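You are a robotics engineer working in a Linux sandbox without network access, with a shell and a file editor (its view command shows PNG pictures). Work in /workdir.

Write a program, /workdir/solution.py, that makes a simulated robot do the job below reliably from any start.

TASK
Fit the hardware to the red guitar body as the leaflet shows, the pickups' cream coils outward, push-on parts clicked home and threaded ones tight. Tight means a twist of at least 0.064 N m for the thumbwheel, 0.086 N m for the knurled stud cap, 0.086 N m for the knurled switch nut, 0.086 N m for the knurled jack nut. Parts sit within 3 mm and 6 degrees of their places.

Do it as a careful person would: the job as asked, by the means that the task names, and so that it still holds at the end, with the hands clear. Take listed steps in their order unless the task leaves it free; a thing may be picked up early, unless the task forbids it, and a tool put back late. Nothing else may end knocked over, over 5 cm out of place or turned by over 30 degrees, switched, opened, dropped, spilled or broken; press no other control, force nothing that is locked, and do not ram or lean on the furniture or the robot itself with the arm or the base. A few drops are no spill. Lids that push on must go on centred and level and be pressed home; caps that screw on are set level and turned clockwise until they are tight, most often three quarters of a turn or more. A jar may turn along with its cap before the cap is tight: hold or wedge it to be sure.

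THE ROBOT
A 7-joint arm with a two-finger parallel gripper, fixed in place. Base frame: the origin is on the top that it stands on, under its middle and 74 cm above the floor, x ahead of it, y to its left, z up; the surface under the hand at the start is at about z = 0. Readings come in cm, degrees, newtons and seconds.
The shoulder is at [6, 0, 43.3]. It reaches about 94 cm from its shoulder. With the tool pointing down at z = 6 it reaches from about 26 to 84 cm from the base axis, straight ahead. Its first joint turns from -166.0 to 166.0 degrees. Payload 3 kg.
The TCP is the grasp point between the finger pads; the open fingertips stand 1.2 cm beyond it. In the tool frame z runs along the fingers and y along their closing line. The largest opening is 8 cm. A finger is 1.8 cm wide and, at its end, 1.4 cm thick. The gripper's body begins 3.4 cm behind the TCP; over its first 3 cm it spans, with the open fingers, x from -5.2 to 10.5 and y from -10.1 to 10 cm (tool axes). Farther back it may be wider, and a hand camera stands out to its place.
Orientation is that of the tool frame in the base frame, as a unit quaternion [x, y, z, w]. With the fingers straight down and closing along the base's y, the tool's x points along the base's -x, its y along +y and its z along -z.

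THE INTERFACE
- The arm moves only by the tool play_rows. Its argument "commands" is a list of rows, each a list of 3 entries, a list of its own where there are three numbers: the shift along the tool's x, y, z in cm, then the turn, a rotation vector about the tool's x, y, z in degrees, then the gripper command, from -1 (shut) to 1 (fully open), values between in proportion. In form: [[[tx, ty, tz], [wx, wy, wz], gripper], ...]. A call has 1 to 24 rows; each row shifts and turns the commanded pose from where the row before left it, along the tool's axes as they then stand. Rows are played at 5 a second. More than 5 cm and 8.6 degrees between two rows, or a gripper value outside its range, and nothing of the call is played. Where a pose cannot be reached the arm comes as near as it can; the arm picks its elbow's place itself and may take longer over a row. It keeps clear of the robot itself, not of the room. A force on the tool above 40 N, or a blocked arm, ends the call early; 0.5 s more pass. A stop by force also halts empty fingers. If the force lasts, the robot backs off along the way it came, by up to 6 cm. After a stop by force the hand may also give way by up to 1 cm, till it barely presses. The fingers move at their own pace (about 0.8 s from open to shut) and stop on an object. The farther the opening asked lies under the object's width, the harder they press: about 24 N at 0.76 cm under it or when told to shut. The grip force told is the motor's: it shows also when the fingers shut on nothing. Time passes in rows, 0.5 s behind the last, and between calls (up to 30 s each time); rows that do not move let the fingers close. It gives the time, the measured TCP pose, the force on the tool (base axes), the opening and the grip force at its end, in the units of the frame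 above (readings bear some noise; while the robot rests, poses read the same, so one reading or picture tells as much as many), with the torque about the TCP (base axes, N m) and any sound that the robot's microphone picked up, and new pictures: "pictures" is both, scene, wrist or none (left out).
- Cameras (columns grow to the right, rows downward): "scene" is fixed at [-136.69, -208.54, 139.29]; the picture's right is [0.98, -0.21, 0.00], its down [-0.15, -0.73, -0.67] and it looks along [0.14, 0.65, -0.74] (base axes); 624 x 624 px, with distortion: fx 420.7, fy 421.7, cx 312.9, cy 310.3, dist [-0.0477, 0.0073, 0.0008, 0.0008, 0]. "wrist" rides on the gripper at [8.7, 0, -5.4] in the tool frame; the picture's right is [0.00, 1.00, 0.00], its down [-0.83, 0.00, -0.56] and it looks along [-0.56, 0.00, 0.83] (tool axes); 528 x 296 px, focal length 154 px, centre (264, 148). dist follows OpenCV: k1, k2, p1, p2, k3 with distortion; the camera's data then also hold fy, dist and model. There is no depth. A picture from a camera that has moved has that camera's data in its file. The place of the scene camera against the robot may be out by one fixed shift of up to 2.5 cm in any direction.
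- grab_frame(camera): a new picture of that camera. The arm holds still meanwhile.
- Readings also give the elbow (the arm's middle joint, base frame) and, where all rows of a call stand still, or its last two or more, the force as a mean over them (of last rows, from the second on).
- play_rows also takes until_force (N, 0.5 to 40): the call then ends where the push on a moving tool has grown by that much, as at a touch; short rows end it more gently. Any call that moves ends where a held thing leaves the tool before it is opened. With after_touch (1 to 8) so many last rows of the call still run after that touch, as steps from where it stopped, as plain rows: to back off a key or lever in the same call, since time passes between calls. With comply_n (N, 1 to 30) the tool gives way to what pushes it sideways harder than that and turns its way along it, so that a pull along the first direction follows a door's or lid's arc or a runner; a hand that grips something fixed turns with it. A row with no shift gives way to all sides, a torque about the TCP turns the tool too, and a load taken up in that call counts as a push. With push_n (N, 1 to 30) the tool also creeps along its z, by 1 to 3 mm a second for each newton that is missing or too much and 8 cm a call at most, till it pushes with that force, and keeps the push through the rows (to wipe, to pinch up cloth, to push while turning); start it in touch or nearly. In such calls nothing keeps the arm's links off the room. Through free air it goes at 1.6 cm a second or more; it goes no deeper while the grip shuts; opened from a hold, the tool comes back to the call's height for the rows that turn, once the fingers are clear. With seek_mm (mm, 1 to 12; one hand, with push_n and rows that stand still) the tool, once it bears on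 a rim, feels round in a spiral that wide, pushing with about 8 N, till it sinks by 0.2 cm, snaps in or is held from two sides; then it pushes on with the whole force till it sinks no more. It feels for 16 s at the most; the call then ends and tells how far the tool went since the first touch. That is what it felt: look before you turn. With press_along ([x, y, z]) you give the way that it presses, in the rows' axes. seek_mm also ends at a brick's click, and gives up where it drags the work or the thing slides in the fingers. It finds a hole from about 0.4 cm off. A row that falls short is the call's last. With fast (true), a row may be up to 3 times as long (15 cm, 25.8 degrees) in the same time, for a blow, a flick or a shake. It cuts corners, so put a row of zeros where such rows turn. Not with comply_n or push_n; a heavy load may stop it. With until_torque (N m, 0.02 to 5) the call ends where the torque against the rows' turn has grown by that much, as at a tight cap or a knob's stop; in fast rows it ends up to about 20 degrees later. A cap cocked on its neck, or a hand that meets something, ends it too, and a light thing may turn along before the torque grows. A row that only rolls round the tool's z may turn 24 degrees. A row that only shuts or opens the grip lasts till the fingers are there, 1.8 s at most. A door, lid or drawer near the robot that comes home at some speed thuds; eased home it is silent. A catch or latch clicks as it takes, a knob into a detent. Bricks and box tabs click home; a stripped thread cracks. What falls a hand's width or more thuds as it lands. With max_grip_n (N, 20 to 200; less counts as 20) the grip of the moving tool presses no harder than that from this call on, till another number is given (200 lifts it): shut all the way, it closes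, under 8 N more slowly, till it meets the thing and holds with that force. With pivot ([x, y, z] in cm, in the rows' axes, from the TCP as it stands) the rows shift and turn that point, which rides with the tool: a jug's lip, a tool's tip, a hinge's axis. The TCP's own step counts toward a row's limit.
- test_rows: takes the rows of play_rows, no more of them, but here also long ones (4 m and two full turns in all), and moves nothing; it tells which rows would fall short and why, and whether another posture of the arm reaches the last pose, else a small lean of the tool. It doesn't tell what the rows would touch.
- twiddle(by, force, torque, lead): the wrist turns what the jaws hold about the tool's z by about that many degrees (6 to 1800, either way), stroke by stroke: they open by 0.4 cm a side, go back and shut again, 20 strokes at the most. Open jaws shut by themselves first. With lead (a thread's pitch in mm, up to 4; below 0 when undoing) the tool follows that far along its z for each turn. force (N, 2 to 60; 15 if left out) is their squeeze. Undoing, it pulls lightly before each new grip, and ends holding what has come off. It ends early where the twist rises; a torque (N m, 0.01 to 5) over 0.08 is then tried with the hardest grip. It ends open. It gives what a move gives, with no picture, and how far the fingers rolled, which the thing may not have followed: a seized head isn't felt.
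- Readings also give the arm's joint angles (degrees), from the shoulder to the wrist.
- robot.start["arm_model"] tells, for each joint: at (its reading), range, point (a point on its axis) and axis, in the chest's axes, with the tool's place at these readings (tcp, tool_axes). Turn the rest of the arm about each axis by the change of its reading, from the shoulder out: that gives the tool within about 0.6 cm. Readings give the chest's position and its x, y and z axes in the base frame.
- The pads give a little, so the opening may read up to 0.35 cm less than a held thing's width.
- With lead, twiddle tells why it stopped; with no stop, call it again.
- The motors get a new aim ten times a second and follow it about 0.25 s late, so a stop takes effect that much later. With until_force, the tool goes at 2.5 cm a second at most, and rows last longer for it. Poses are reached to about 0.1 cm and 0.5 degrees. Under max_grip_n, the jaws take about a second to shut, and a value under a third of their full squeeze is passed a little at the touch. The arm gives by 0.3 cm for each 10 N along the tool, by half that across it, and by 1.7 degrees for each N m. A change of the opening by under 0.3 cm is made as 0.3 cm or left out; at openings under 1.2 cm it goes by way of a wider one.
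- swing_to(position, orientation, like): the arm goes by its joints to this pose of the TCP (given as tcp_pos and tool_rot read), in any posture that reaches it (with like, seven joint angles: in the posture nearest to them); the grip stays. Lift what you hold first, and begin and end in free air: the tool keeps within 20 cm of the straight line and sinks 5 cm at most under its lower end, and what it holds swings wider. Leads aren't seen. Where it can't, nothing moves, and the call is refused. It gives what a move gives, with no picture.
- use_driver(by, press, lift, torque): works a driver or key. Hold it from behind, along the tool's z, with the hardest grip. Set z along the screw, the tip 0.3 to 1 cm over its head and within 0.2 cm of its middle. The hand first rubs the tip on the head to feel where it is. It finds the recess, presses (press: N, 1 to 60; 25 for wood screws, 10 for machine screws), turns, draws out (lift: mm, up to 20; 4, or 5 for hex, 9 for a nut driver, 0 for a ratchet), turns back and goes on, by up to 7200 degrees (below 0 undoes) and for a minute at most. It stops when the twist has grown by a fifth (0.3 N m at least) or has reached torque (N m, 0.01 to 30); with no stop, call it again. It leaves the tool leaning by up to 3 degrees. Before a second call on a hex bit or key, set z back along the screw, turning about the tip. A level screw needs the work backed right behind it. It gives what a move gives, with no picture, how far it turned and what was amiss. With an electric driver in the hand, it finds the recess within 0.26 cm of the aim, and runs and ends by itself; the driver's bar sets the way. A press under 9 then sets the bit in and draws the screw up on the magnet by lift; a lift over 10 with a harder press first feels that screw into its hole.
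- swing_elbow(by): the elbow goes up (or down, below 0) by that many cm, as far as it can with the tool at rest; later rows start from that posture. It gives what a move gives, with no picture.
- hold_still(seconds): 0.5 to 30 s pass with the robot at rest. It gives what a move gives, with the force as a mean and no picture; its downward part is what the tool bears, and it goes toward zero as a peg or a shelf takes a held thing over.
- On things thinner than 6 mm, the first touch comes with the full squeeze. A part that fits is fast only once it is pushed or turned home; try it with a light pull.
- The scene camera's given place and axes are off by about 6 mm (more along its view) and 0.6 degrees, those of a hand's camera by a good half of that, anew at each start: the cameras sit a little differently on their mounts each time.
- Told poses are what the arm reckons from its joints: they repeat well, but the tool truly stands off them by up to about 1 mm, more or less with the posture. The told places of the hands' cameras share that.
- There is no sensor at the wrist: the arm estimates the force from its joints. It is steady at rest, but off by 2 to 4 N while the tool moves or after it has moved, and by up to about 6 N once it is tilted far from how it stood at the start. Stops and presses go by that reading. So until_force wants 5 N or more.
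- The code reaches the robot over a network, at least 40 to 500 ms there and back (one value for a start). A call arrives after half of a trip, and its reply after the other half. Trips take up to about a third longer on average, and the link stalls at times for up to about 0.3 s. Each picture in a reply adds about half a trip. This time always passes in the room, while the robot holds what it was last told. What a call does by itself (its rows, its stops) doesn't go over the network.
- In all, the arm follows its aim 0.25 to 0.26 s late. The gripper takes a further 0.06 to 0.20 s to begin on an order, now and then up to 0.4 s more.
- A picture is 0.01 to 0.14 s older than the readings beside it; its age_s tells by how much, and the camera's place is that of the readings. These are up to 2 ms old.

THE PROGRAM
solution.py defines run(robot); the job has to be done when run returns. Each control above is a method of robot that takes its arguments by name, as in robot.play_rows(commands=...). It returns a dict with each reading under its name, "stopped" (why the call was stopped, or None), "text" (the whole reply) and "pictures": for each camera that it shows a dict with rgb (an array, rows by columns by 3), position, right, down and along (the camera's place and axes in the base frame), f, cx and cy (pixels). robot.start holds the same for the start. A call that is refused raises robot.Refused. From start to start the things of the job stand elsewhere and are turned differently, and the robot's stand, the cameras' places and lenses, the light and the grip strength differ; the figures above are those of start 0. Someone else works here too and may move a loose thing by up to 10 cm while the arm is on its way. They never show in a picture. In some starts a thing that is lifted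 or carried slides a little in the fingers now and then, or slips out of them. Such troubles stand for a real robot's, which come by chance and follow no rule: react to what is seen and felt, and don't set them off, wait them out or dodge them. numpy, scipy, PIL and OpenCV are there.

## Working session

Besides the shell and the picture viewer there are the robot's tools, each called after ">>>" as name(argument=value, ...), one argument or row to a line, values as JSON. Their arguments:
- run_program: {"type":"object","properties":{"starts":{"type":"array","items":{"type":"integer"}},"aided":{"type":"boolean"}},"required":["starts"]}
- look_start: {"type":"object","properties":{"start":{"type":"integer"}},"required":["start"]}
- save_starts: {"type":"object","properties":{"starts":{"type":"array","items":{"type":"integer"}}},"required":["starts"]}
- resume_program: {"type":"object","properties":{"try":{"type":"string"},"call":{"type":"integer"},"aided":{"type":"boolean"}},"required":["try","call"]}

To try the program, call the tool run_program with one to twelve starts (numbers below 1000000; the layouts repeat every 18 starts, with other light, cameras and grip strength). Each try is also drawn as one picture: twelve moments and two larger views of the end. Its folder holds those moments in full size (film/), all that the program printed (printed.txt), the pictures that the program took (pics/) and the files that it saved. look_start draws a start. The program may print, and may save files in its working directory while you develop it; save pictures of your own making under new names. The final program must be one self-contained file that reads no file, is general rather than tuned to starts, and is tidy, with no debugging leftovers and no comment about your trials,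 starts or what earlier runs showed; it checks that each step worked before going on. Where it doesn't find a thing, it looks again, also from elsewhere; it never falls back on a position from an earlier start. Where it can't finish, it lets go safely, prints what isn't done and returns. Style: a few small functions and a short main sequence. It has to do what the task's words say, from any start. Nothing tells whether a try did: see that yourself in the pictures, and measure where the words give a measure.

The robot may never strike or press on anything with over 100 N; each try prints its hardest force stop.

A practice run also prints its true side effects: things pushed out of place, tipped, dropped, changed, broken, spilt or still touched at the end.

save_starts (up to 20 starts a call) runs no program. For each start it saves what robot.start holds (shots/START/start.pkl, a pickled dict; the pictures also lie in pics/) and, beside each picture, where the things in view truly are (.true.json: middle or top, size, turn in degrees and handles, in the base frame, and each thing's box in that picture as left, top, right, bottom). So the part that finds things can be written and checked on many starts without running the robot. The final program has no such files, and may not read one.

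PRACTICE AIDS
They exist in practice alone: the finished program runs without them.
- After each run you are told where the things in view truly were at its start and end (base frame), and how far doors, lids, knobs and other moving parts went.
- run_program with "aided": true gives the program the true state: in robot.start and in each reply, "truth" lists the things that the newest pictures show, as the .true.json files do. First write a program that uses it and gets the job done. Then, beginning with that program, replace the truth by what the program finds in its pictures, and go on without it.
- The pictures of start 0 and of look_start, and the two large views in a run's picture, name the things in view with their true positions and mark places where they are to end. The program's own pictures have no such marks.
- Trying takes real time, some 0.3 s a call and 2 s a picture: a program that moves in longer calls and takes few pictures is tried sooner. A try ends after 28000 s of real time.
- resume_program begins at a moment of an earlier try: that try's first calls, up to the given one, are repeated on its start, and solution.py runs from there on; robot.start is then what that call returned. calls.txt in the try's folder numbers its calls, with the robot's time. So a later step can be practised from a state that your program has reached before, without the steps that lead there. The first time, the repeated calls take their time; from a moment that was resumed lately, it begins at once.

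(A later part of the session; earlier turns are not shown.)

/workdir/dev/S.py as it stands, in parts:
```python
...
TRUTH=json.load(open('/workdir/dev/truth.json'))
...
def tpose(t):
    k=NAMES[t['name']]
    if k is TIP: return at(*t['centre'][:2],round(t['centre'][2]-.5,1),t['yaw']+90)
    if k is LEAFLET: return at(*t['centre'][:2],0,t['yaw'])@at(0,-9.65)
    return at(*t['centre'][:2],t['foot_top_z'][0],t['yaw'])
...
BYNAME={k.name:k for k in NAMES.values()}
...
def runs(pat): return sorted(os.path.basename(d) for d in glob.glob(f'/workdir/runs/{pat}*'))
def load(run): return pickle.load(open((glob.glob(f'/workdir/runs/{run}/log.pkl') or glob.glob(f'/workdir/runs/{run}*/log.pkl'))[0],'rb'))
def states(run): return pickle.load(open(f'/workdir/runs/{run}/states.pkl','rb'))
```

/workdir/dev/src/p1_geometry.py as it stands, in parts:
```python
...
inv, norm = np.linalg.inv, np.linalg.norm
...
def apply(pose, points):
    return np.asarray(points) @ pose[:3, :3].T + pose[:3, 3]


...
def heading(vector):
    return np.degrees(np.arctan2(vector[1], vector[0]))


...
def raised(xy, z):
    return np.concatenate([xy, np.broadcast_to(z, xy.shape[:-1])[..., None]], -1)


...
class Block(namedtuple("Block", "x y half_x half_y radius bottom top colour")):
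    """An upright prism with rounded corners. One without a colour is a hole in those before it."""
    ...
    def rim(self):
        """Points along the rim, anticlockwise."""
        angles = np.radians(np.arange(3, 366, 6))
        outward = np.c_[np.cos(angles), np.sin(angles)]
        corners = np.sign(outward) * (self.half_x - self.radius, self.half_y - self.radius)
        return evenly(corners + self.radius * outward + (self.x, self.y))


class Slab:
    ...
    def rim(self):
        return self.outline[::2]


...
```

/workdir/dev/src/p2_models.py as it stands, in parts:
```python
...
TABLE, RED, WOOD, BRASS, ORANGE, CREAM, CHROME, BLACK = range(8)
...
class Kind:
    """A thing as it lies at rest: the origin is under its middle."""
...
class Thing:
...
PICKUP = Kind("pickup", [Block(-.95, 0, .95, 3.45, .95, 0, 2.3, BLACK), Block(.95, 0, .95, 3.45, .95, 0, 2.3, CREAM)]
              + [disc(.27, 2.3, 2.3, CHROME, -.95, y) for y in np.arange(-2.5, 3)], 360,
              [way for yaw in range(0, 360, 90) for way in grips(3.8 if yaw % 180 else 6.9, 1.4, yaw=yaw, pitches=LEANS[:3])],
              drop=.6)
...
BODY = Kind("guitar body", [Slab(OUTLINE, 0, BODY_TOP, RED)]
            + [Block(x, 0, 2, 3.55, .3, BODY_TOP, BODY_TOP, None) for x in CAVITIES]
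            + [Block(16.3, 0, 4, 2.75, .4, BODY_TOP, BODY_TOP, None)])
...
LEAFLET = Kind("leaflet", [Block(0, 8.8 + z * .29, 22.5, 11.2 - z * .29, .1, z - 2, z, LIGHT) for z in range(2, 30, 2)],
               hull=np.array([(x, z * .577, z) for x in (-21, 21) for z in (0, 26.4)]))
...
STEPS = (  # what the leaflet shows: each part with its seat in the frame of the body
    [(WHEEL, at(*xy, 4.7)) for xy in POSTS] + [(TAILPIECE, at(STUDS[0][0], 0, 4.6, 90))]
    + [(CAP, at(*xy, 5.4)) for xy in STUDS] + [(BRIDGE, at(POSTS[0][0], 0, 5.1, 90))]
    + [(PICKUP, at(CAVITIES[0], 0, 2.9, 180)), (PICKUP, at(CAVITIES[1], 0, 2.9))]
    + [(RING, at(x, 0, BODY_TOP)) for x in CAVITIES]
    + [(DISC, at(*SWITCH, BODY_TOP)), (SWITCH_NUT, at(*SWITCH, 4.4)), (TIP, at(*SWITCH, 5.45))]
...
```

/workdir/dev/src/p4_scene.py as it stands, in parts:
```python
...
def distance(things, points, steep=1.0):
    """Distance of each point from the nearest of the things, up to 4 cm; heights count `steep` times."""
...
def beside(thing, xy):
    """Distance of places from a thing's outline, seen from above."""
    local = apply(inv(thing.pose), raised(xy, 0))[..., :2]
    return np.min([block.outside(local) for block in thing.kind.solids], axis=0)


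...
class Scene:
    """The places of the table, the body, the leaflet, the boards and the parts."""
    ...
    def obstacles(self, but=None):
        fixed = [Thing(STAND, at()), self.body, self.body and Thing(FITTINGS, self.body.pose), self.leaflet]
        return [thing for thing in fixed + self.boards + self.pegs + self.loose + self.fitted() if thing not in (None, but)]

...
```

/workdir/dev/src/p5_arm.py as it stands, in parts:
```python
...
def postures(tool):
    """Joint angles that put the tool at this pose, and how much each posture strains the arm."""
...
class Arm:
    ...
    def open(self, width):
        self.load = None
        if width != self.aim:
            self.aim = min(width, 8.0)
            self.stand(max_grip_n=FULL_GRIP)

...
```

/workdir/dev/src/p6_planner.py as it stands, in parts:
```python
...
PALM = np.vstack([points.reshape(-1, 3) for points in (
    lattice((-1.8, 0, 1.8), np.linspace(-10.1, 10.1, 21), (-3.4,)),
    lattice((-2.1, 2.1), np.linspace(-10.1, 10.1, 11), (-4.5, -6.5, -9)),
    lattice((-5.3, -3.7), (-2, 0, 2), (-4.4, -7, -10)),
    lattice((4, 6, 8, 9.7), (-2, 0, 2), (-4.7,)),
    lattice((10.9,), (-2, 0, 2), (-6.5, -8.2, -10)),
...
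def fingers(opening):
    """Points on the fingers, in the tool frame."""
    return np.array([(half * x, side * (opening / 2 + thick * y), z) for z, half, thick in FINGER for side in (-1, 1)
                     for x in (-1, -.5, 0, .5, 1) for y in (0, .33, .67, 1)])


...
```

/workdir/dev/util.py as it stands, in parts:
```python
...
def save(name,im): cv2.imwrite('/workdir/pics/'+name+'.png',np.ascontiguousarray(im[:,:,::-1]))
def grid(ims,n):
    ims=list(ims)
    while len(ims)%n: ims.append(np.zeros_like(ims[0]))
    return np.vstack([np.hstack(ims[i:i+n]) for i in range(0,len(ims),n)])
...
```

```bash
cd /workdir/dev; cat > t15.py <<'E'
from S import *
import sys
def unpack(d):
    sc=Scene();th=lambda ts:[Thing(BYNAME[n],np.array(p)) for n,p in ts]
    sc.table=Thing(Kind('table',[Block(*d['table'][0][:7],TABLE)]),np.array(d['table'][1]));sc.body=Thing(BODY,np.array(d['body']));sc.leaflet=Thing(LEAFLET,np.array(d['leaflet']))
    sc.boards,sc.loose,sc.pegs,sc.steps_done=th(d['boards']),th(d['loose']),th(d['pegs']),STEPS[:d['done']];return sc
def draw(sc,extra=(),s=5):
    im=np.full((140*s,140*s,3),255,'u1');f=lambda p:np.int32(np.c_[70-p[:,1],100-p[:,0]]*s)
    for t in sc.obstacles()+[sc.table]:
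        for b in t.kind.solids[:1] if t.kind is LEAFLET else t.kind.solids: cv2.polylines(im,[f(apply(t.pose,raised(b.rim(),0)))],True,(0,0,0),1)
    for P in extra:
        for p in f(P): cv2.circle(im,tuple(map(int,p)),1,(255,0,0),-1)
    return im
if __name__=='__main__':
    sc=unpack(states('035_start5')[7]);t=[t for t in sc.loose if t.kind is PICKUP][0]
    print(sc.leaflet.pose[:2,3],heading(sc.leaflet.pose[:2,0]),t.pose[:2,3],heading(t.pose[:2,0]),beside(sc.leaflet,t.pose[:2,3]))
    for g in PICKUP.grips:
        c=t.pose@g.pose
        print(g.width,c[:3,2].round(1),[(o.kind.name,distance([o],apply(c,PALM),3).min().round(1),distance([o],apply(c,fingers(g.width+.7)),6).min().round(1)) for o in sc.obstacles(t) if distance([o],apply(c,PALM),3).min()<2 or distance([o],apply(c,fingers(g.width+.7)),6).min()<1],len(postures(c)[0]))
    save('a',draw(sc))
E
python t15.py
```

```text
[ 50.26 -12.51] -89.77301116176741 [ 57.38 -35.4 ] 56.0 0.4184913608214075
6.9 [ 0.  0. -1.] [('leaflet', np.float64(-3.0), np.float64(-3.3))] 40
6.9 [-0.1 -0.2 -1. ] [('leaflet', np.float64(-2.8), np.float64(-3.3))] 41
6.9 [ 0.1  0.2 -1. ] [('leaflet', np.float64(-2.7), np.float64(-3.2))] 40
3.8 [-0.  0. -1.] [('leaflet', np.float64(-2.9), np.float64(-4.3))] 32
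3.8 [ 0.2 -0.1 -1. ] [('leaflet', np.float64(-2.8), np.float64(-4.7))] 50
3.8 [-0.2  0.1 -1. ] [('leaflet', np.float64(-2.8), np.float64(-3.7))] 29
6.9 [-0. -0. -1.] [('leaflet', np.float64(-2.7), np.float64(-3.3))] 33
6.9 [ 0.1  0.2 -1. ] [('leaflet', np.float64(-2.7), np.float64(-3.2))] 38
6.9 [-0.1 -0.2 -1. ] [('leaflet', np.float64(-2.8), np.float64(-3.3))] 28
3.8 [ 0. -0. -1.] [('leaflet', np.float64(-2.7), np.float64(-4.3))] 40
3.8 [-0.2  0.1 -1. ] [('leaflet', np.float64(-2.8), np.float64(-3.7))] 33
3.8 [ 0.2 -0.1 -1. ] [('leaflet', np.float64(-2.8), np.float64(-4.7))] 68
```

View /workdir/pics/a.png

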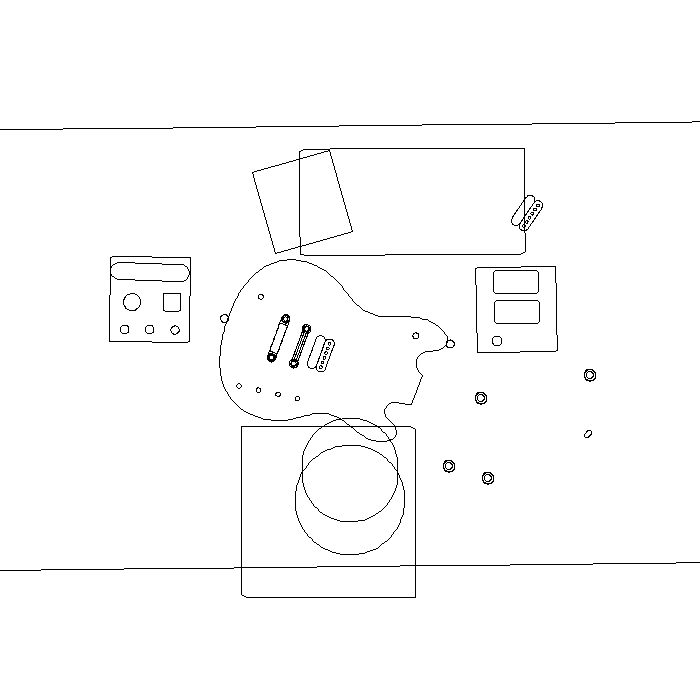

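```bash
cd /workdir/dev; cat t8.py; cat > t16.py <<'E'
from t15 import *
for r in runs('035_')+runs('028_'):
    s=r.split('start')[1];T=[t for t in TRUTH[str(int(s)%18)] if t['name']=='leaflet'][0];tp=tpose(T);seen=set()
    for k,d in states(r).items():
        p=np.array(d['leaflet']);e=inv(tp)@p;key=(round(e[0,3],1),round(e[1,3],1),round(heading(e[:2,0])),len(d['boards']))
        if key not in seen: seen.add(key);print(r,k,*key)
E
python t16.py | column -c 200; python - <<'E'
import sys; sys.path.insert(0,'/workdir/dev')
from S import *
L=load('035_start5');save('a',grid([l['pic']['rgb'] for l in L[:12]],3))
E
```

```text
# re-run the first survey of logged runs offline
from S import *
import sys
for r in runs(sys.argv[1]):
    L=load(r);n=[i for i,l in enumerate(L) if 'calibrate' in l['by']][0];V=[mkview(l) for l in L[:n]];s=int(r.split('start')[1])%18
    g=table_colour(V[:12]);sc=Scene();t0=time.time()
    for v in V: v.classify(g)
    sc.find_furniture(V[:12])
    for v in V[12:]: v.mount=V[0].mount;sc.shade(v)
    sc.find_parts(V,[k for k,_ in STEPS]);T=scene(s)
    print(r,n,round(time.time()-t0),len(sc.loose),len(sc.boards),(sc.leaflet.pose-T.leaflet.pose)[:2,3],[(t.kind.name,t.pose[:2,3].round()) for t in sc.loose if min(norm(t.pose[:2,3]-u.pose[:2,3]) for u in T.loose if u.kind is t.kind)>.8],flush=True)bash: column: command not found
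Traceback (most recent call last):
  File "/workdir/dev/t16.py", line 3, in <module>
    s=r.split('start')[1];T=[t for t in TRUTH[str(int(s)%18)] if t['name']=='leaflet'][0];tp=tpose(T);seen=set()
                            ~~~~~~~~~~~~~~~~~~~~~~~~~~~~~~~~~~~~~~~~~~~~~~~~~~~~~~~~~~^^^
IndexError: list index out of range
Exception ignored on flushing sys.stdout:
BrokenPipeError: [Errno 32] Broken pipe
```

View /workdir/pics/a.png

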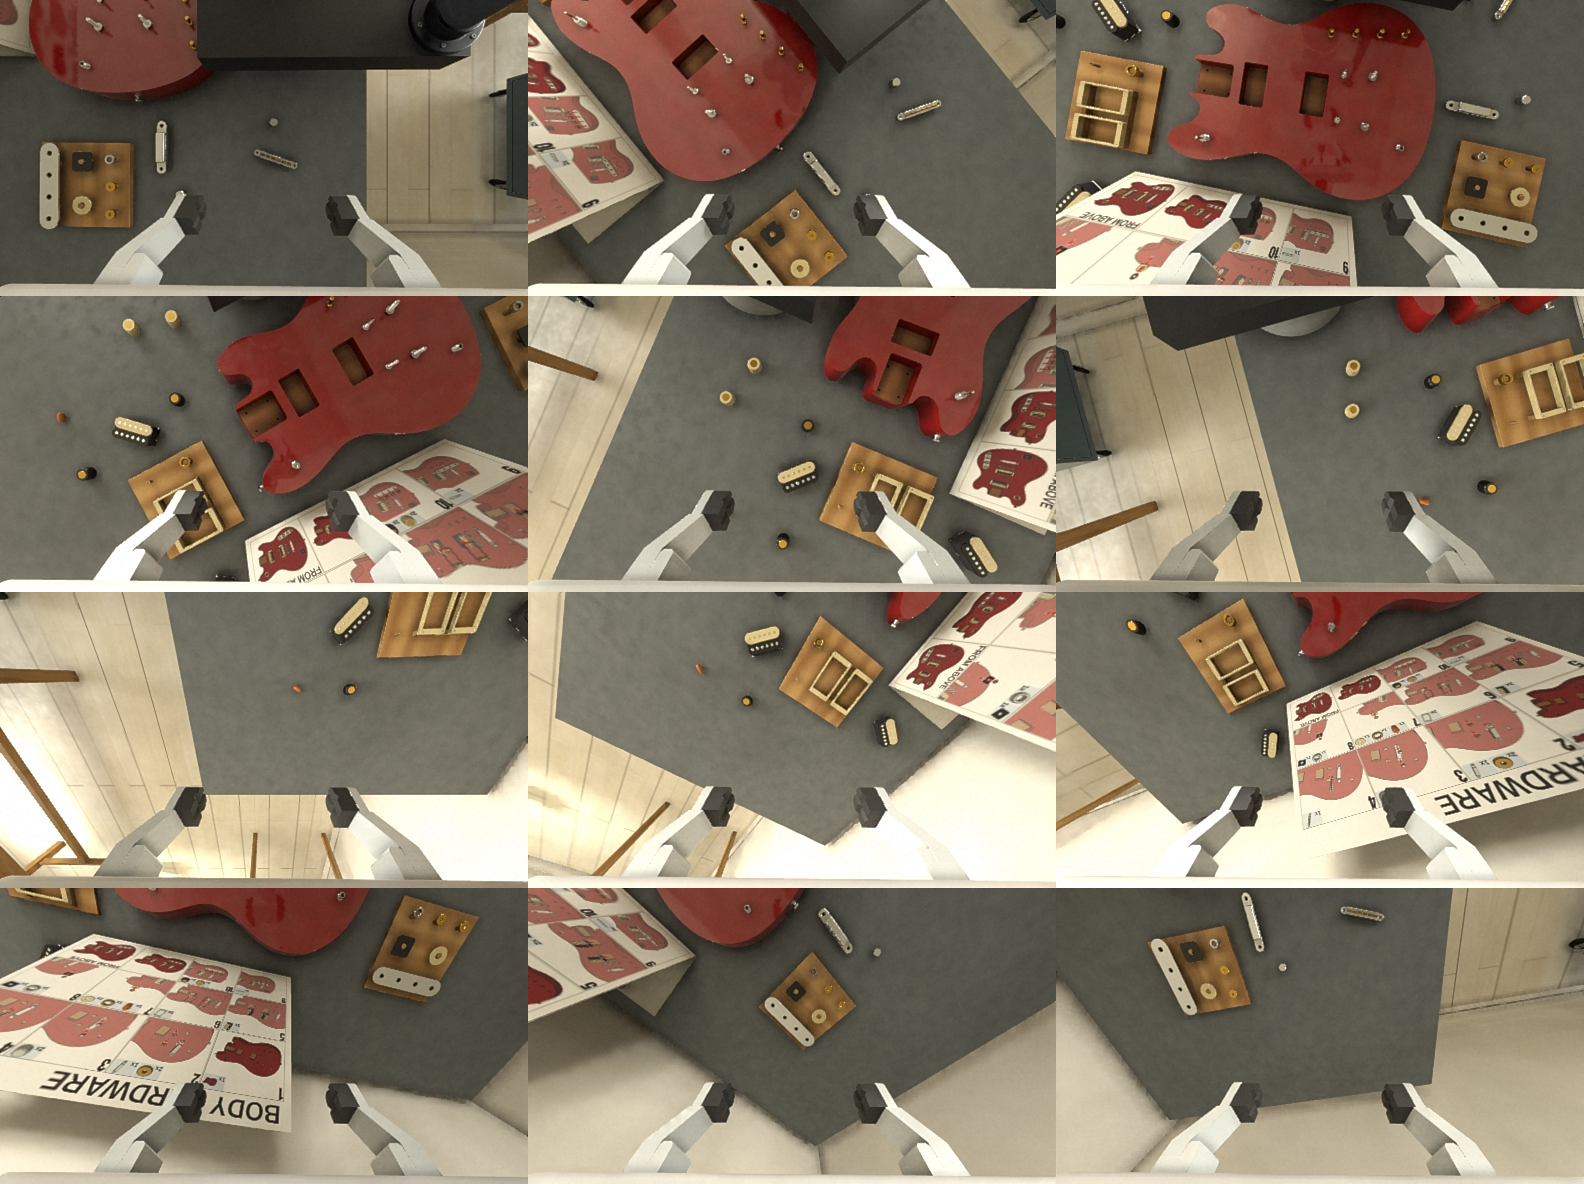

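```bash
cd /workdir/dev; cat > mksurveys.py <<'E'
# collects every logged survey: views + truth (nearest in time) -> surveys.pkl
from S import *
import sys
out={}
for r in sum([runs(p) for p in sys.argv[1:]],[]):
    L=load(r);i=0;st=states(r);grey=np.array(list(st.values())[0]['grey'],'f4') if st else None
    while i<len(L):
        if 'survey' in L[i]['by']:
            j=i
            while j<len(L) and 'survey' in L[j]['by']: j+=1
            tr={}
            for l in L[i:j]:
                for t in l['truth']: tr[t['name'],round(t['centre'][0]),round(t['centre'][1])]=t
            out[r,i]=dict(pics=L[i:j],truth=list(tr.values()),step=L[i]['step'],grey=grey,mount=L[i]['mount']);i=j
        else: i+=1
pickle.dump(out,open('surveys.pkl','wb'));print(len(out),[(k[0][9:],k[1],v['step'],len(v['pics'])) for k,v in out.items()])
E
python mksurveys.py 035_ 028_ | cut -c1-1500
```

```text
65 [('1', 0, 0, 19), ('1', 65, 6, 17), ('1', 90, 7, 17), ('1', 173, 19, 18), ('1', 192, 19, 17), ('1', 210, 19, 17), ('1', 228, 19, 19), ('1', 248, 19, 17), ('10', 0, 0, 18), ('10', 126, 18, 17), ('10', 147, 18, 17), ('10', 166, 18, 18), ('10', 186, 18, 17), ('10', 205, 18, 17), ('11', 0, 0, 18), ('11', 59, 6, 17), ('11', 128, 15, 17), ('11', 154, 16, 18), ('12', 0, 0, 18), ('12', 42, 3, 17), ('12', 79, 6, 17), ('12', 107, 7, 18), ('12', 133, 8, 17), ('12', 157, 9, 17), ('12', 176, 9, 18), ('12', 253, 19, 17), ('12', 274, 19, 17), ('12', 292, 19, 18), ('12', 311, 19, 17), ('12', 329, 19, 17), ('13', 0, 0, 18), ('13', 54, 5, 17), ('13', 79, 6, 17), ('13', 99, 6, 18), ('13', 125, 7, 17), ('13', 199, 17, 17), ('15', 0, 0, 19), ('15', 55, 5, 17), ('15', 87, 7, 17), ('15', 172, 19, 19), ('17', 0, 0, 17), ('2', 0, 0, 19), ('2', 116, 16, 17), ('4', 0, 0, 19), ('5', 0, 0, 19), ('5', 69, 7, 18),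 ('6', 0, 0, 18), ('6', 46, 4, 17), ('6', 65, 4, 19), ('6', 85, 4, 18), ('6', 104, 4, 17), ('6', 122, 4, 19), ('8', 0, 0, 17), ('8', 58, 6, 19), ('0', 0, 0, 17), ('0', 58, 7, 16), ('0', 102, 12, 33), ('0', 136, 12, 16), ('14', 0, 0, 17), ('16', 0, 0, 19), ('3', 0, 0, 19), ('7', 0, 0, 17), ('7', 48, 4, 52), ('9', 0, 0, 17), ('9', 50, 4, 51)]
```

```bash
cd /workdir/dev; ls; wc -l src/*; cat src/p1_geometry.py src/p2_models.py
```

```text
E.pkl
S.py
base0.py
base1.py
base2.py
bodyortho.npy
build.py
e.py
ed.py
f.sh
fit.py
kin.py
lay.py
layouts.py
leaf.py
leaf2.py
m1.py
m2.py
m3.py
m4.py
map.py
mksurveys.py
scenes.pkl
show.sh
src
surveys.pkl
t.py
t10.py
t11.py
t12.py
t13.py
t14.py
t15.py
t16.py
t2.py
t3.py
t4.py
t5.py
t6.py
t7.py
t8.py
t9.py
truth.json
util.py
x008.npy
x1.py
x_swing.py
   71 src/dev_hooks.py
  147 src/p1_geometry.py
  156 src/p2_models.py
  219 src/p3_vision.py
  145 src/p4_scene.py
  174 src/p5_arm.py
  203 src/p6_planner.py
  349 src/p7_job.py
 1464 total
"""Fits the hardware to the red guitar body, in the order of the leaflet.

Lengths are in cm and angles in degrees. A pose is a 4x4 matrix, in the base frame unless said otherwise.
"""
from collections import namedtuple
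from copy import deepcopy
from dataclasses import dataclass, field
from functools import lru_cache
from itertools import product

import cv2
import numpy as np
from scipy.interpolate import CubicSpline
from scipy.ndimage import gaussian_filter1d
from scipy.optimize import linear_sum_assignment
from scipy.spatial import cKDTree
from scipy.spatial.transform import Rotation

inv, norm = np.linalg.inv, np.linalg.norm


class Trouble(Exception):
    """Something did not go as it should; the step may be tried again."""


# ---------------------------------------------------------------- geometry

X, Y, Z = range(3)


def turn(axis, degrees):
    """Turn about one axis; an array of angles gives an array of poses."""
    angle = np.radians(degrees)
    pose = np.tile(np.eye(4), np.shape(angle) + (1, 1))
    i, j = (axis + 1) % 3, (axis + 2) % 3
    pose[..., i, i] = pose[..., j, j] = np.cos(angle)
    pose[..., j, i], pose[..., i, j] = np.sin(angle), -np.sin(angle)
    return pose


def at(x=0.0, y=0.0, z=0.0, yaw=0.0):
    pose = turn(Z, yaw)
    pose[:3, 3] = x, y, z
    return pose


def motion(values):
    """Pose of a shift (three numbers) and a rotation vector (three more)."""
    pose = at(*values[:3])
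    pose[:3, :3] = Rotation.from_rotvec(values[3:6], degrees=True).as_matrix()
    return pose


def rotation_vector(pose):
    return Rotation.from_matrix(pose[:3, :3]).as_rotvec(degrees=True)


def apply(pose, points):
    return np.asarray(points) @ pose[:3, :3].T + pose[:3, 3]


def unit(vectors):
    return vectors / norm(vectors, axis=-1, keepdims=True)


def wrap(degrees, period=360):
    return (degrees + period / 2) % period - period / 2


def heading(vector):
    return np.degrees(np.arctan2(vector[1], vector[0]))


def lattice(*axes):
    return np.stack(np.meshgrid(*axes, indexing="ij"), -1)


def raised(xy, z):
    return np.concatenate([xy, np.broadcast_to(z, xy.shape[:-1])[..., None]], -1)


def flat(pose):
    """The pose on the table that lies under this one."""
    return at(*pose[:2, 3], 0, heading(pose[:2, 0]))


def between(start, goal, step, degrees=8):
    """Poses on the straight way from one pose to another, at most `step` and `degrees` apart."""
    shift, twist = goal[:3, 3] - start[:3, 3], rotation_vector(inv(start) @ goal)
    shares = np.linspace(0, 1, 2 + int(max(norm(shift) / step, norm(twist) / degrees)))
    return np.array([at(*shift * share) @ start @ motion([0, 0, 0, *twist * share]) for share in shares])


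def pointing_down(pitch=0.0):
    """Fingers down and closing along y, the camera looking along +x; a negative pitch raises the camera."""
    return turn(Y, 180 - pitch)


class Block(namedtuple("Block", "x y half_x half_y radius bottom top colour")):
    """An upright prism with rounded corners. One without a colour is a hole in those before it."""

    def outside(self, xy):
        """Signed distance from the rim, seen from above."""
        excess = np.abs(xy - (self.x, self.y)) - (self.half_x - self.radius, self.half_y - self.radius)
        return norm(np.maximum(excess, 0), axis=-1) + np.minimum(excess.max(-1), 0) - self.radius

    def rim(self):
        """Points along the rim, anticlockwise."""
        angles = np.radians(np.arange(3, 366, 6))
        outward = np.c_[np.cos(angles), np.sin(angles)]
        corners = np.sign(outward) * (self.half_x - self.radius, self.half_y - self.radius)
        return evenly(corners + self.radius * outward + (self.x, self.y))


class Slab:
    """An upright prism with a smooth outline through the given points."""

    def __init__(self, points, bottom, top, colour):
        self.bottom, self.top, self.colour = bottom, top, colour
        knots = np.r_[0, np.cumsum(norm(np.diff(points, axis=0), axis=1) ** 0.5)]
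        curve = CubicSpline(knots, points)(np.linspace(0, knots[-1], 600))
        self.outline = evenly(np.vstack([curve, curve[:1]]), 500)
        self.tree = cKDTree(self.outline)
        self.outward = unit(np.roll(self.outline, -1, 0) - np.roll(self.outline, 1, 0))[:, ::-1] * (1, -1)

    def outside(self, xy):
        distance, nearest = self.tree.query(xy)
        return distance * np.sign(((xy - self.outline[nearest]) * self.outward[nearest]).sum(-1))

    def rim(self):
        return self.outline[::2]


def evenly(loop, count=None):
    """Evenly spaced points along a line that ends where it began."""
    length = np.r_[0, np.cumsum(norm(np.diff(loop, axis=0), axis=1))]
    places = np.linspace(0, length[-1], count or int(np.clip(length[-1] / 0.15, 12, 90)), endpoint=False)
    return np.stack([np.interp(places, length, column) for column in loop.T], 1)


def disc(radius, bottom, top, colour, x=0.0, y=0.0):
    return Block(x, y, radius, radius, radius, bottom, top, colour)


def hole(radius, top, x=0.0, y=0.0):
    return disc(radius, top, top, None, x, y)


# ---------------------------------------------------------------- the things

TABLE, RED, WOOD, BRASS, ORANGE, CREAM, CHROME, BLACK = range(8)
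LIGHT, PALE = 8, 9  # all but TABLE and BLACK; BRASS, CREAM or CHROME
TINTS = np.array([  # log brightness, red over green and green over blue, each relative to the table
    (0, 0, 0), (-.18, .68, .06), (.03, .29, .40), (.1, .27, .76), (-.04, .53, .58), (.56, .1, .26),
    (.6, .03, .05), (-.68, .04, .05)])
BOARD_TOP, PEG_TOP, BODY_TOP = 0.8, 1.7, 4.2
FINGERTIP = 1.2

# The tool's pose in the frame of the part. With `aside`, the hand stands off to one side and the jaws sweep the part in.
Grip = namedtuple("Grip", "pose width cost aside", defaults=[0.0])


@dataclass(eq=False)
class Kind:
    """A thing as it lies at rest: the origin is under its middle."""
    name: str
    blocks: list
    period: int = 360                  # it looks the same after this turn
    grips: list = field(default_factory=list)
    pegged: bool = False               # it waits on the pegs of a board
    drop: float = 0.0                  # it may be let go this far over its seat
    rest: float = 0.0                  # how far over its seat it stands before it is pushed or turned home
    turns: int = 0                     # length of its thread
    torque: float = 0.0                # twist that counts as tight, N m
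    twist_at: float = 0.0              # height of the TCP over its seat for the last turns
    click: float = 0.0                 # push that clicks it home, N
    span: float = 0.0                  # opening at which the fingertips press on it
    upend: np.ndarray = field(default_factory=lambda: np.eye(4))  # its frame, seen from its seat
    hull: np.ndarray = None            # points that span its silhouette, if it has no flat face on top

    def __post_init__(self):
        self.solids = [block for block in self.blocks if block.colour is not None]
        self.points = np.vstack([raised(block.rim()[::2], z) for block in self.solids for z in (block.bottom, block.top)])
        self.radius, self.height = norm(self.points[:, :2], axis=1).max(), self.points[:, 2].max()


@dataclass(eq=False)
class Thing:
    kind: Kind
    pose: np.ndarray


def grips(width, sole, x=0.0, y=0.0, yaw=0.0, pitches=(0,), cost=0.0):
    """Ways to pinch a part at (x, y), with the lowest edge of the fingers `sole` over its foot."""
    ways = []
    for pitch in pitches:
        tool = pointing_down(pitch) @ at(-.6 * np.clip(pitch / 45, -1, 1), 0, -.8)
        lowest = apply(tool, [(-.9, 0, FINGERTIP), (.9, 0, FINGERTIP)])[:, 2].min()
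        ways.append(Grip(at(x, y, sole - lowest, yaw) @ tool, width, cost + abs(pitch) / 10))
    return ways


@lru_cache(None)
def rough_grips(kind):
    """Further ways to get hold of a part in an awkward place, good only for moving it; the easiest first."""
    ways = []
    for yaw in np.arange(0, 360, 7.5 if kind.radius < 2 else 90):
        long, width, _ = np.ptp(apply(at(yaw=-yaw), kind.points), axis=0)
        room = min(3.6 - width / 2, 2.8)
        for along, aside in product((0, -1, 1), (0, -.5, .5, -1, 1)):
            x, y = at(yaw=yaw)[:2, 0] * along * np.clip(long / 2 - 1.3, .5, 4)
            ways += [way._replace(aside=aside * room) for way in
                     grips(width, min(kind.height / 10, .15), x, y, yaw, (0, 25, -25, -45, -52),
                           cost=2 * abs(along) + abs(aside * room) + 2 * (kind is TIP) * width) if room > 0]
    return sorted(ways, key=lambda way: way.cost)


def lying(profile, lean):
    """Pose and surface points of a turned shape, given as (height, radius) pairs, that lies on its side."""
    length, radius = np.max(profile, axis=0)
    pose = at(z=radius * 0.92) @ turn(Y, 90 - lean) @ at(z=-length / 2)
    spins = turn(Z, np.arange(0, 360, 15))
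    return pose, apply(pose, np.vstack([spins[:, :3, :3] @ (r, 0, z) for z, r in profile]))


LEANS = (0, -15, 15, -30, -45)


def on_peg(width, below):
    """Grips that reach below a part while it is on its peg, and grips for when it lies flat."""
    return grips(width, -below, pitches=(0, 15)) + grips(width, .03, pitches=(0, 15), cost=2)


WHEEL = Kind("thumbwheel", [disc(.88, 0, .4, BRASS), hole(.25, .4)], 15, on_peg(1.75, .5),
             pegged=True, rest=.4, turns=6, torque=.064, twist_at=1.05)
TAILPIECE = Kind("tailpiece", [Block(0, 0, 5, .85, .85, 0, .8, CHROME), hole(.35, .8, -4.1), hole(.35, .8, 4.1),
                               Block(0, 0, 3, .8, .1, .8, 1.4, CHROME)], 180, grips(1.7, .15, pitches=LEANS))
CAP = Kind("stud cap", [disc(.8, 0, 1.05, CHROME), disc(.68, 1.05, 1.25, CHROME)], 15,
           grips(1.55, .4) + grips(1.55, .1, pitches=LEANS[1:]), rest=.33, turns=3, torque=.086, twist_at=1.95)
BRIDGE = Kind("bridge", [Block(0, 0, 4.3, .6, .6, 0, .7, PALE), hole(.24, .7, -3.7), hole(.24, .7, 3.7),
                         Block(0, 0, 3.1, .6, .1, .7, 1.0, PALE), Block(0, 0, 3.05, .22, .05, 1.0, 1.25, PALE)],
              180, grips(1.2, .15, pitches=LEANS))
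PICKUP = Kind("pickup", [Block(-.95, 0, .95, 3.45, .95, 0, 2.3, BLACK), Block(.95, 0, .95, 3.45, .95, 0, 2.3, CREAM)]
              + [disc(.27, 2.3, 2.3, CHROME, -.95, y) for y in np.arange(-2.5, 3)], 360,
              [way for yaw in range(0, 360, 90) for way in grips(3.8 if yaw % 180 else 6.9, 1.4, yaw=yaw, pitches=LEANS[:3])],
              drop=.6)
RING = Kind("pickup ring", [Block(0, 0, 2.3, 4.45, .4, 0, .7, CREAM), Block(0, 0, 1.93, 3.5, .1, .7, .7, None)], 180,
            grips(.9, .3, y=-3.98) + grips(.9, .3, y=3.98), pegged=True, drop=.75, rest=.05, click=20, span=7.2)
DISC = Kind("switch disc", [disc(1.7, 0, .2, CREAM), hole(.62, .2)], 15, on_peg(3.35, .2), pegged=True, drop=.3)
SWITCH_NUT = Kind("switch nut", [disc(.98, 0, .6, BRASS), hole(.6, .6)], 15, on_peg(1.95, .3),
                  pegged=True, rest=.52, turns=6, torque=.086, twist_at=1.38)
JACK_PLATE = Kind("jack plate", [Block(0, 0, 1.8, 1.8, .5, 0, .2, BLACK), hole(.5, .2)], 90, on_peg(3.6, .2),
                  pegged=True, drop=.3)
JACK_NUT = Kind("jack nut", [disc(.83, 0, .6, CHROME), hole(.5, .6)], 15, on_peg(1.7, .3),
                pegged=True, rest=.52, turns=6, torque=.086, twist_at=1.38)
CONTROL_PLATE = Kind("control plate", [Block(0, 0, 7.9, 1.7, 1.7, 0, .2, CHROME)]
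                     + [hole(.48, .2, x) for x in (-6, -2, 2, 6)], 180,
                     [way for x in (0, -4, 4, -6, 6) for way in grips(3.4, -.2, x, cost=abs(x) / 4)
                      + grips(3.4, .03, x, cost=3 + abs(x) / 4)], pegged=True, drop=.8)
CREAM_KNOB, BLACK_KNOB = (
    Kind(name, [disc(1.2, 0, 1.2, colour), disc(1.1, 1.2, 1.4, colour), disc(.7, 1.4, 1.4, BRASS)], 15,
         grips(2.4, .7) + grips(2.4, .45, pitches=LEANS[1:]), rest=.7, click=14)
    for name, colour in (("cream knob", CREAM), ("black knob", BLACK)))
TIP_AT_REST, TIP_HULL = lying([(0, .37), (1.15, .5), (1.7, .27)], 5)
TIP = Kind("switch tip", [Block(0, 0, .85, .48, .4, 0, .95, ORANGE)], 360,
           [Grip(at(.3, 0, .52) @ pointing_down(-50) @ at(.6, 0, -.9), 1.0, 0)],
           rest=.55, click=14, upend=inv(TIP_AT_REST), hull=TIP_HULL)

POSTS, STUDS = [(-5.91, 3.7), (-5.91, -3.7)], [(-10.51, 4.1), (-10.51, -4.1)]
SWITCH, JACK, CAVITIES = (15.09, 9.95), (-16.7, 6.6), (-1.53, 8.69)
CONTROLS = at(-8.72, -10.84, BODY_TOP, 8)
SHAFTS = [tuple(apply(CONTROLS, (x, 0, 0))[:2]) for x in (-6, -2, 2, 6)]
OUTLINE = [
    (19.0, 2.9), (17.9, 3.7), (16.9, 5.5), (17.73, 7.35), (20.48, 8.96), (21.52, 10.95), (20.16, 12.55), (16.25, 13.64),
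    (11.04, 12.58), (6.38, 11.06), (1.75, 11.78), (-3.2, 14.66), (-9.1, 16.24), (-14.51, 15.21), (-18.44, 11.92),
    (-20.73, 6.88), (-21.41, .07), (-20.44, -6.79), (-18.15, -11.87), (-14.37, -15.13), (-9.42, -16.26), (-3.53, -14.91),
    (.65, -12.15), (4.86, -10.69), (9.48, -11.71), (13.57, -12.65), (17.19, -11.63), (18.18, -10.36), (17.62, -8.67),
    (15.69, -7.67), (14.41, -6.09), (15.28, -4.18), (17.7, -3.68), (19.1, -2.9)]
BODY = Kind("guitar body", [Slab(OUTLINE, 0, BODY_TOP, RED)]
            + [Block(x, 0, 2, 3.55, .3, BODY_TOP, BODY_TOP, None) for x in CAVITIES]
            + [Block(16.3, 0, 4, 2.75, .4, BODY_TOP, BODY_TOP, None)])
FITTINGS = Kind("fittings of the body", [disc(.45, BODY_TOP, 6.2, CHROME, *xy) for xy in POSTS + STUDS]
                + [disc(.45, BODY_TOP, 5.4, BRASS, *xy) for xy in SHAFTS]
                + [disc(.6, BODY_TOP, 6.35, CHROME, *SWITCH), disc(.5, BODY_TOP, 5.05, CHROME, *JACK)]
                + [disc(.8, 1.4, 2.8, CHROME, *xy) for xy in ((-22, 0), (22.1, 10.8))])
BOARD = Kind("parts board", [Block(0, 0, 8, 8.5, .05, 0, BOARD_TOP, LIGHT)], 180)
LEAFLET_FOOT = Kind("leaflet", [Block(0, 0, 21, 7, .1, 0, 0, LIGHT)], 180)
LEAFLET = Kind("leaflet", [Block(0, 8.8 + z * .29, 22.5, 11.2 - z * .29, .1, z - 2, z, LIGHT) for z in range(2, 30, 2)],
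               hull=np.array([(x, z * .577, z) for x in (-21, 21) for z in (0, 26.4)]))
STAND = Kind("robot stand", [disc(11, 0, 7, BLACK), Block(-2.42, 4.3, 17.08, 17.4, .1, 7, 10, BLACK),
                             Block(6, 0, 10.4, 9.6, 9.6, 10, 30, BLACK)])

SEARCH_ORDER = ([CONTROL_PLATE], [RING], [PICKUP], [TAILPIECE, BRIDGE], [DISC], [JACK_PLATE],
                [CREAM_KNOB, BLACK_KNOB, WHEEL, SWITCH_NUT, TIP, CAP, JACK_NUT])
STEPS = (  # what the leaflet shows: each part with its seat in the frame of the body
    [(WHEEL, at(*xy, 4.7)) for xy in POSTS] + [(TAILPIECE, at(STUDS[0][0], 0, 4.6, 90))]
    + [(CAP, at(*xy, 5.4)) for xy in STUDS] + [(BRIDGE, at(POSTS[0][0], 0, 5.1, 90))]
    + [(PICKUP, at(CAVITIES[0], 0, 2.9, 180)), (PICKUP, at(CAVITIES[1], 0, 2.9))]
    + [(RING, at(x, 0, BODY_TOP)) for x in CAVITIES]
    + [(DISC, at(*SWITCH, BODY_TOP)), (SWITCH_NUT, at(*SWITCH, 4.4)), (TIP, at(*SWITCH, 5.45))]
    + [(JACK_PLATE, at(*JACK, BODY_TOP)), (JACK_NUT, at(*JACK, 4.4)), (CONTROL_PLATE, CONTROLS)]
    + [(kind, at(*xy, 4.6)) for kind, xy in zip((CREAM_KNOB, BLACK_KNOB) * 2, SHAFTS)])
```

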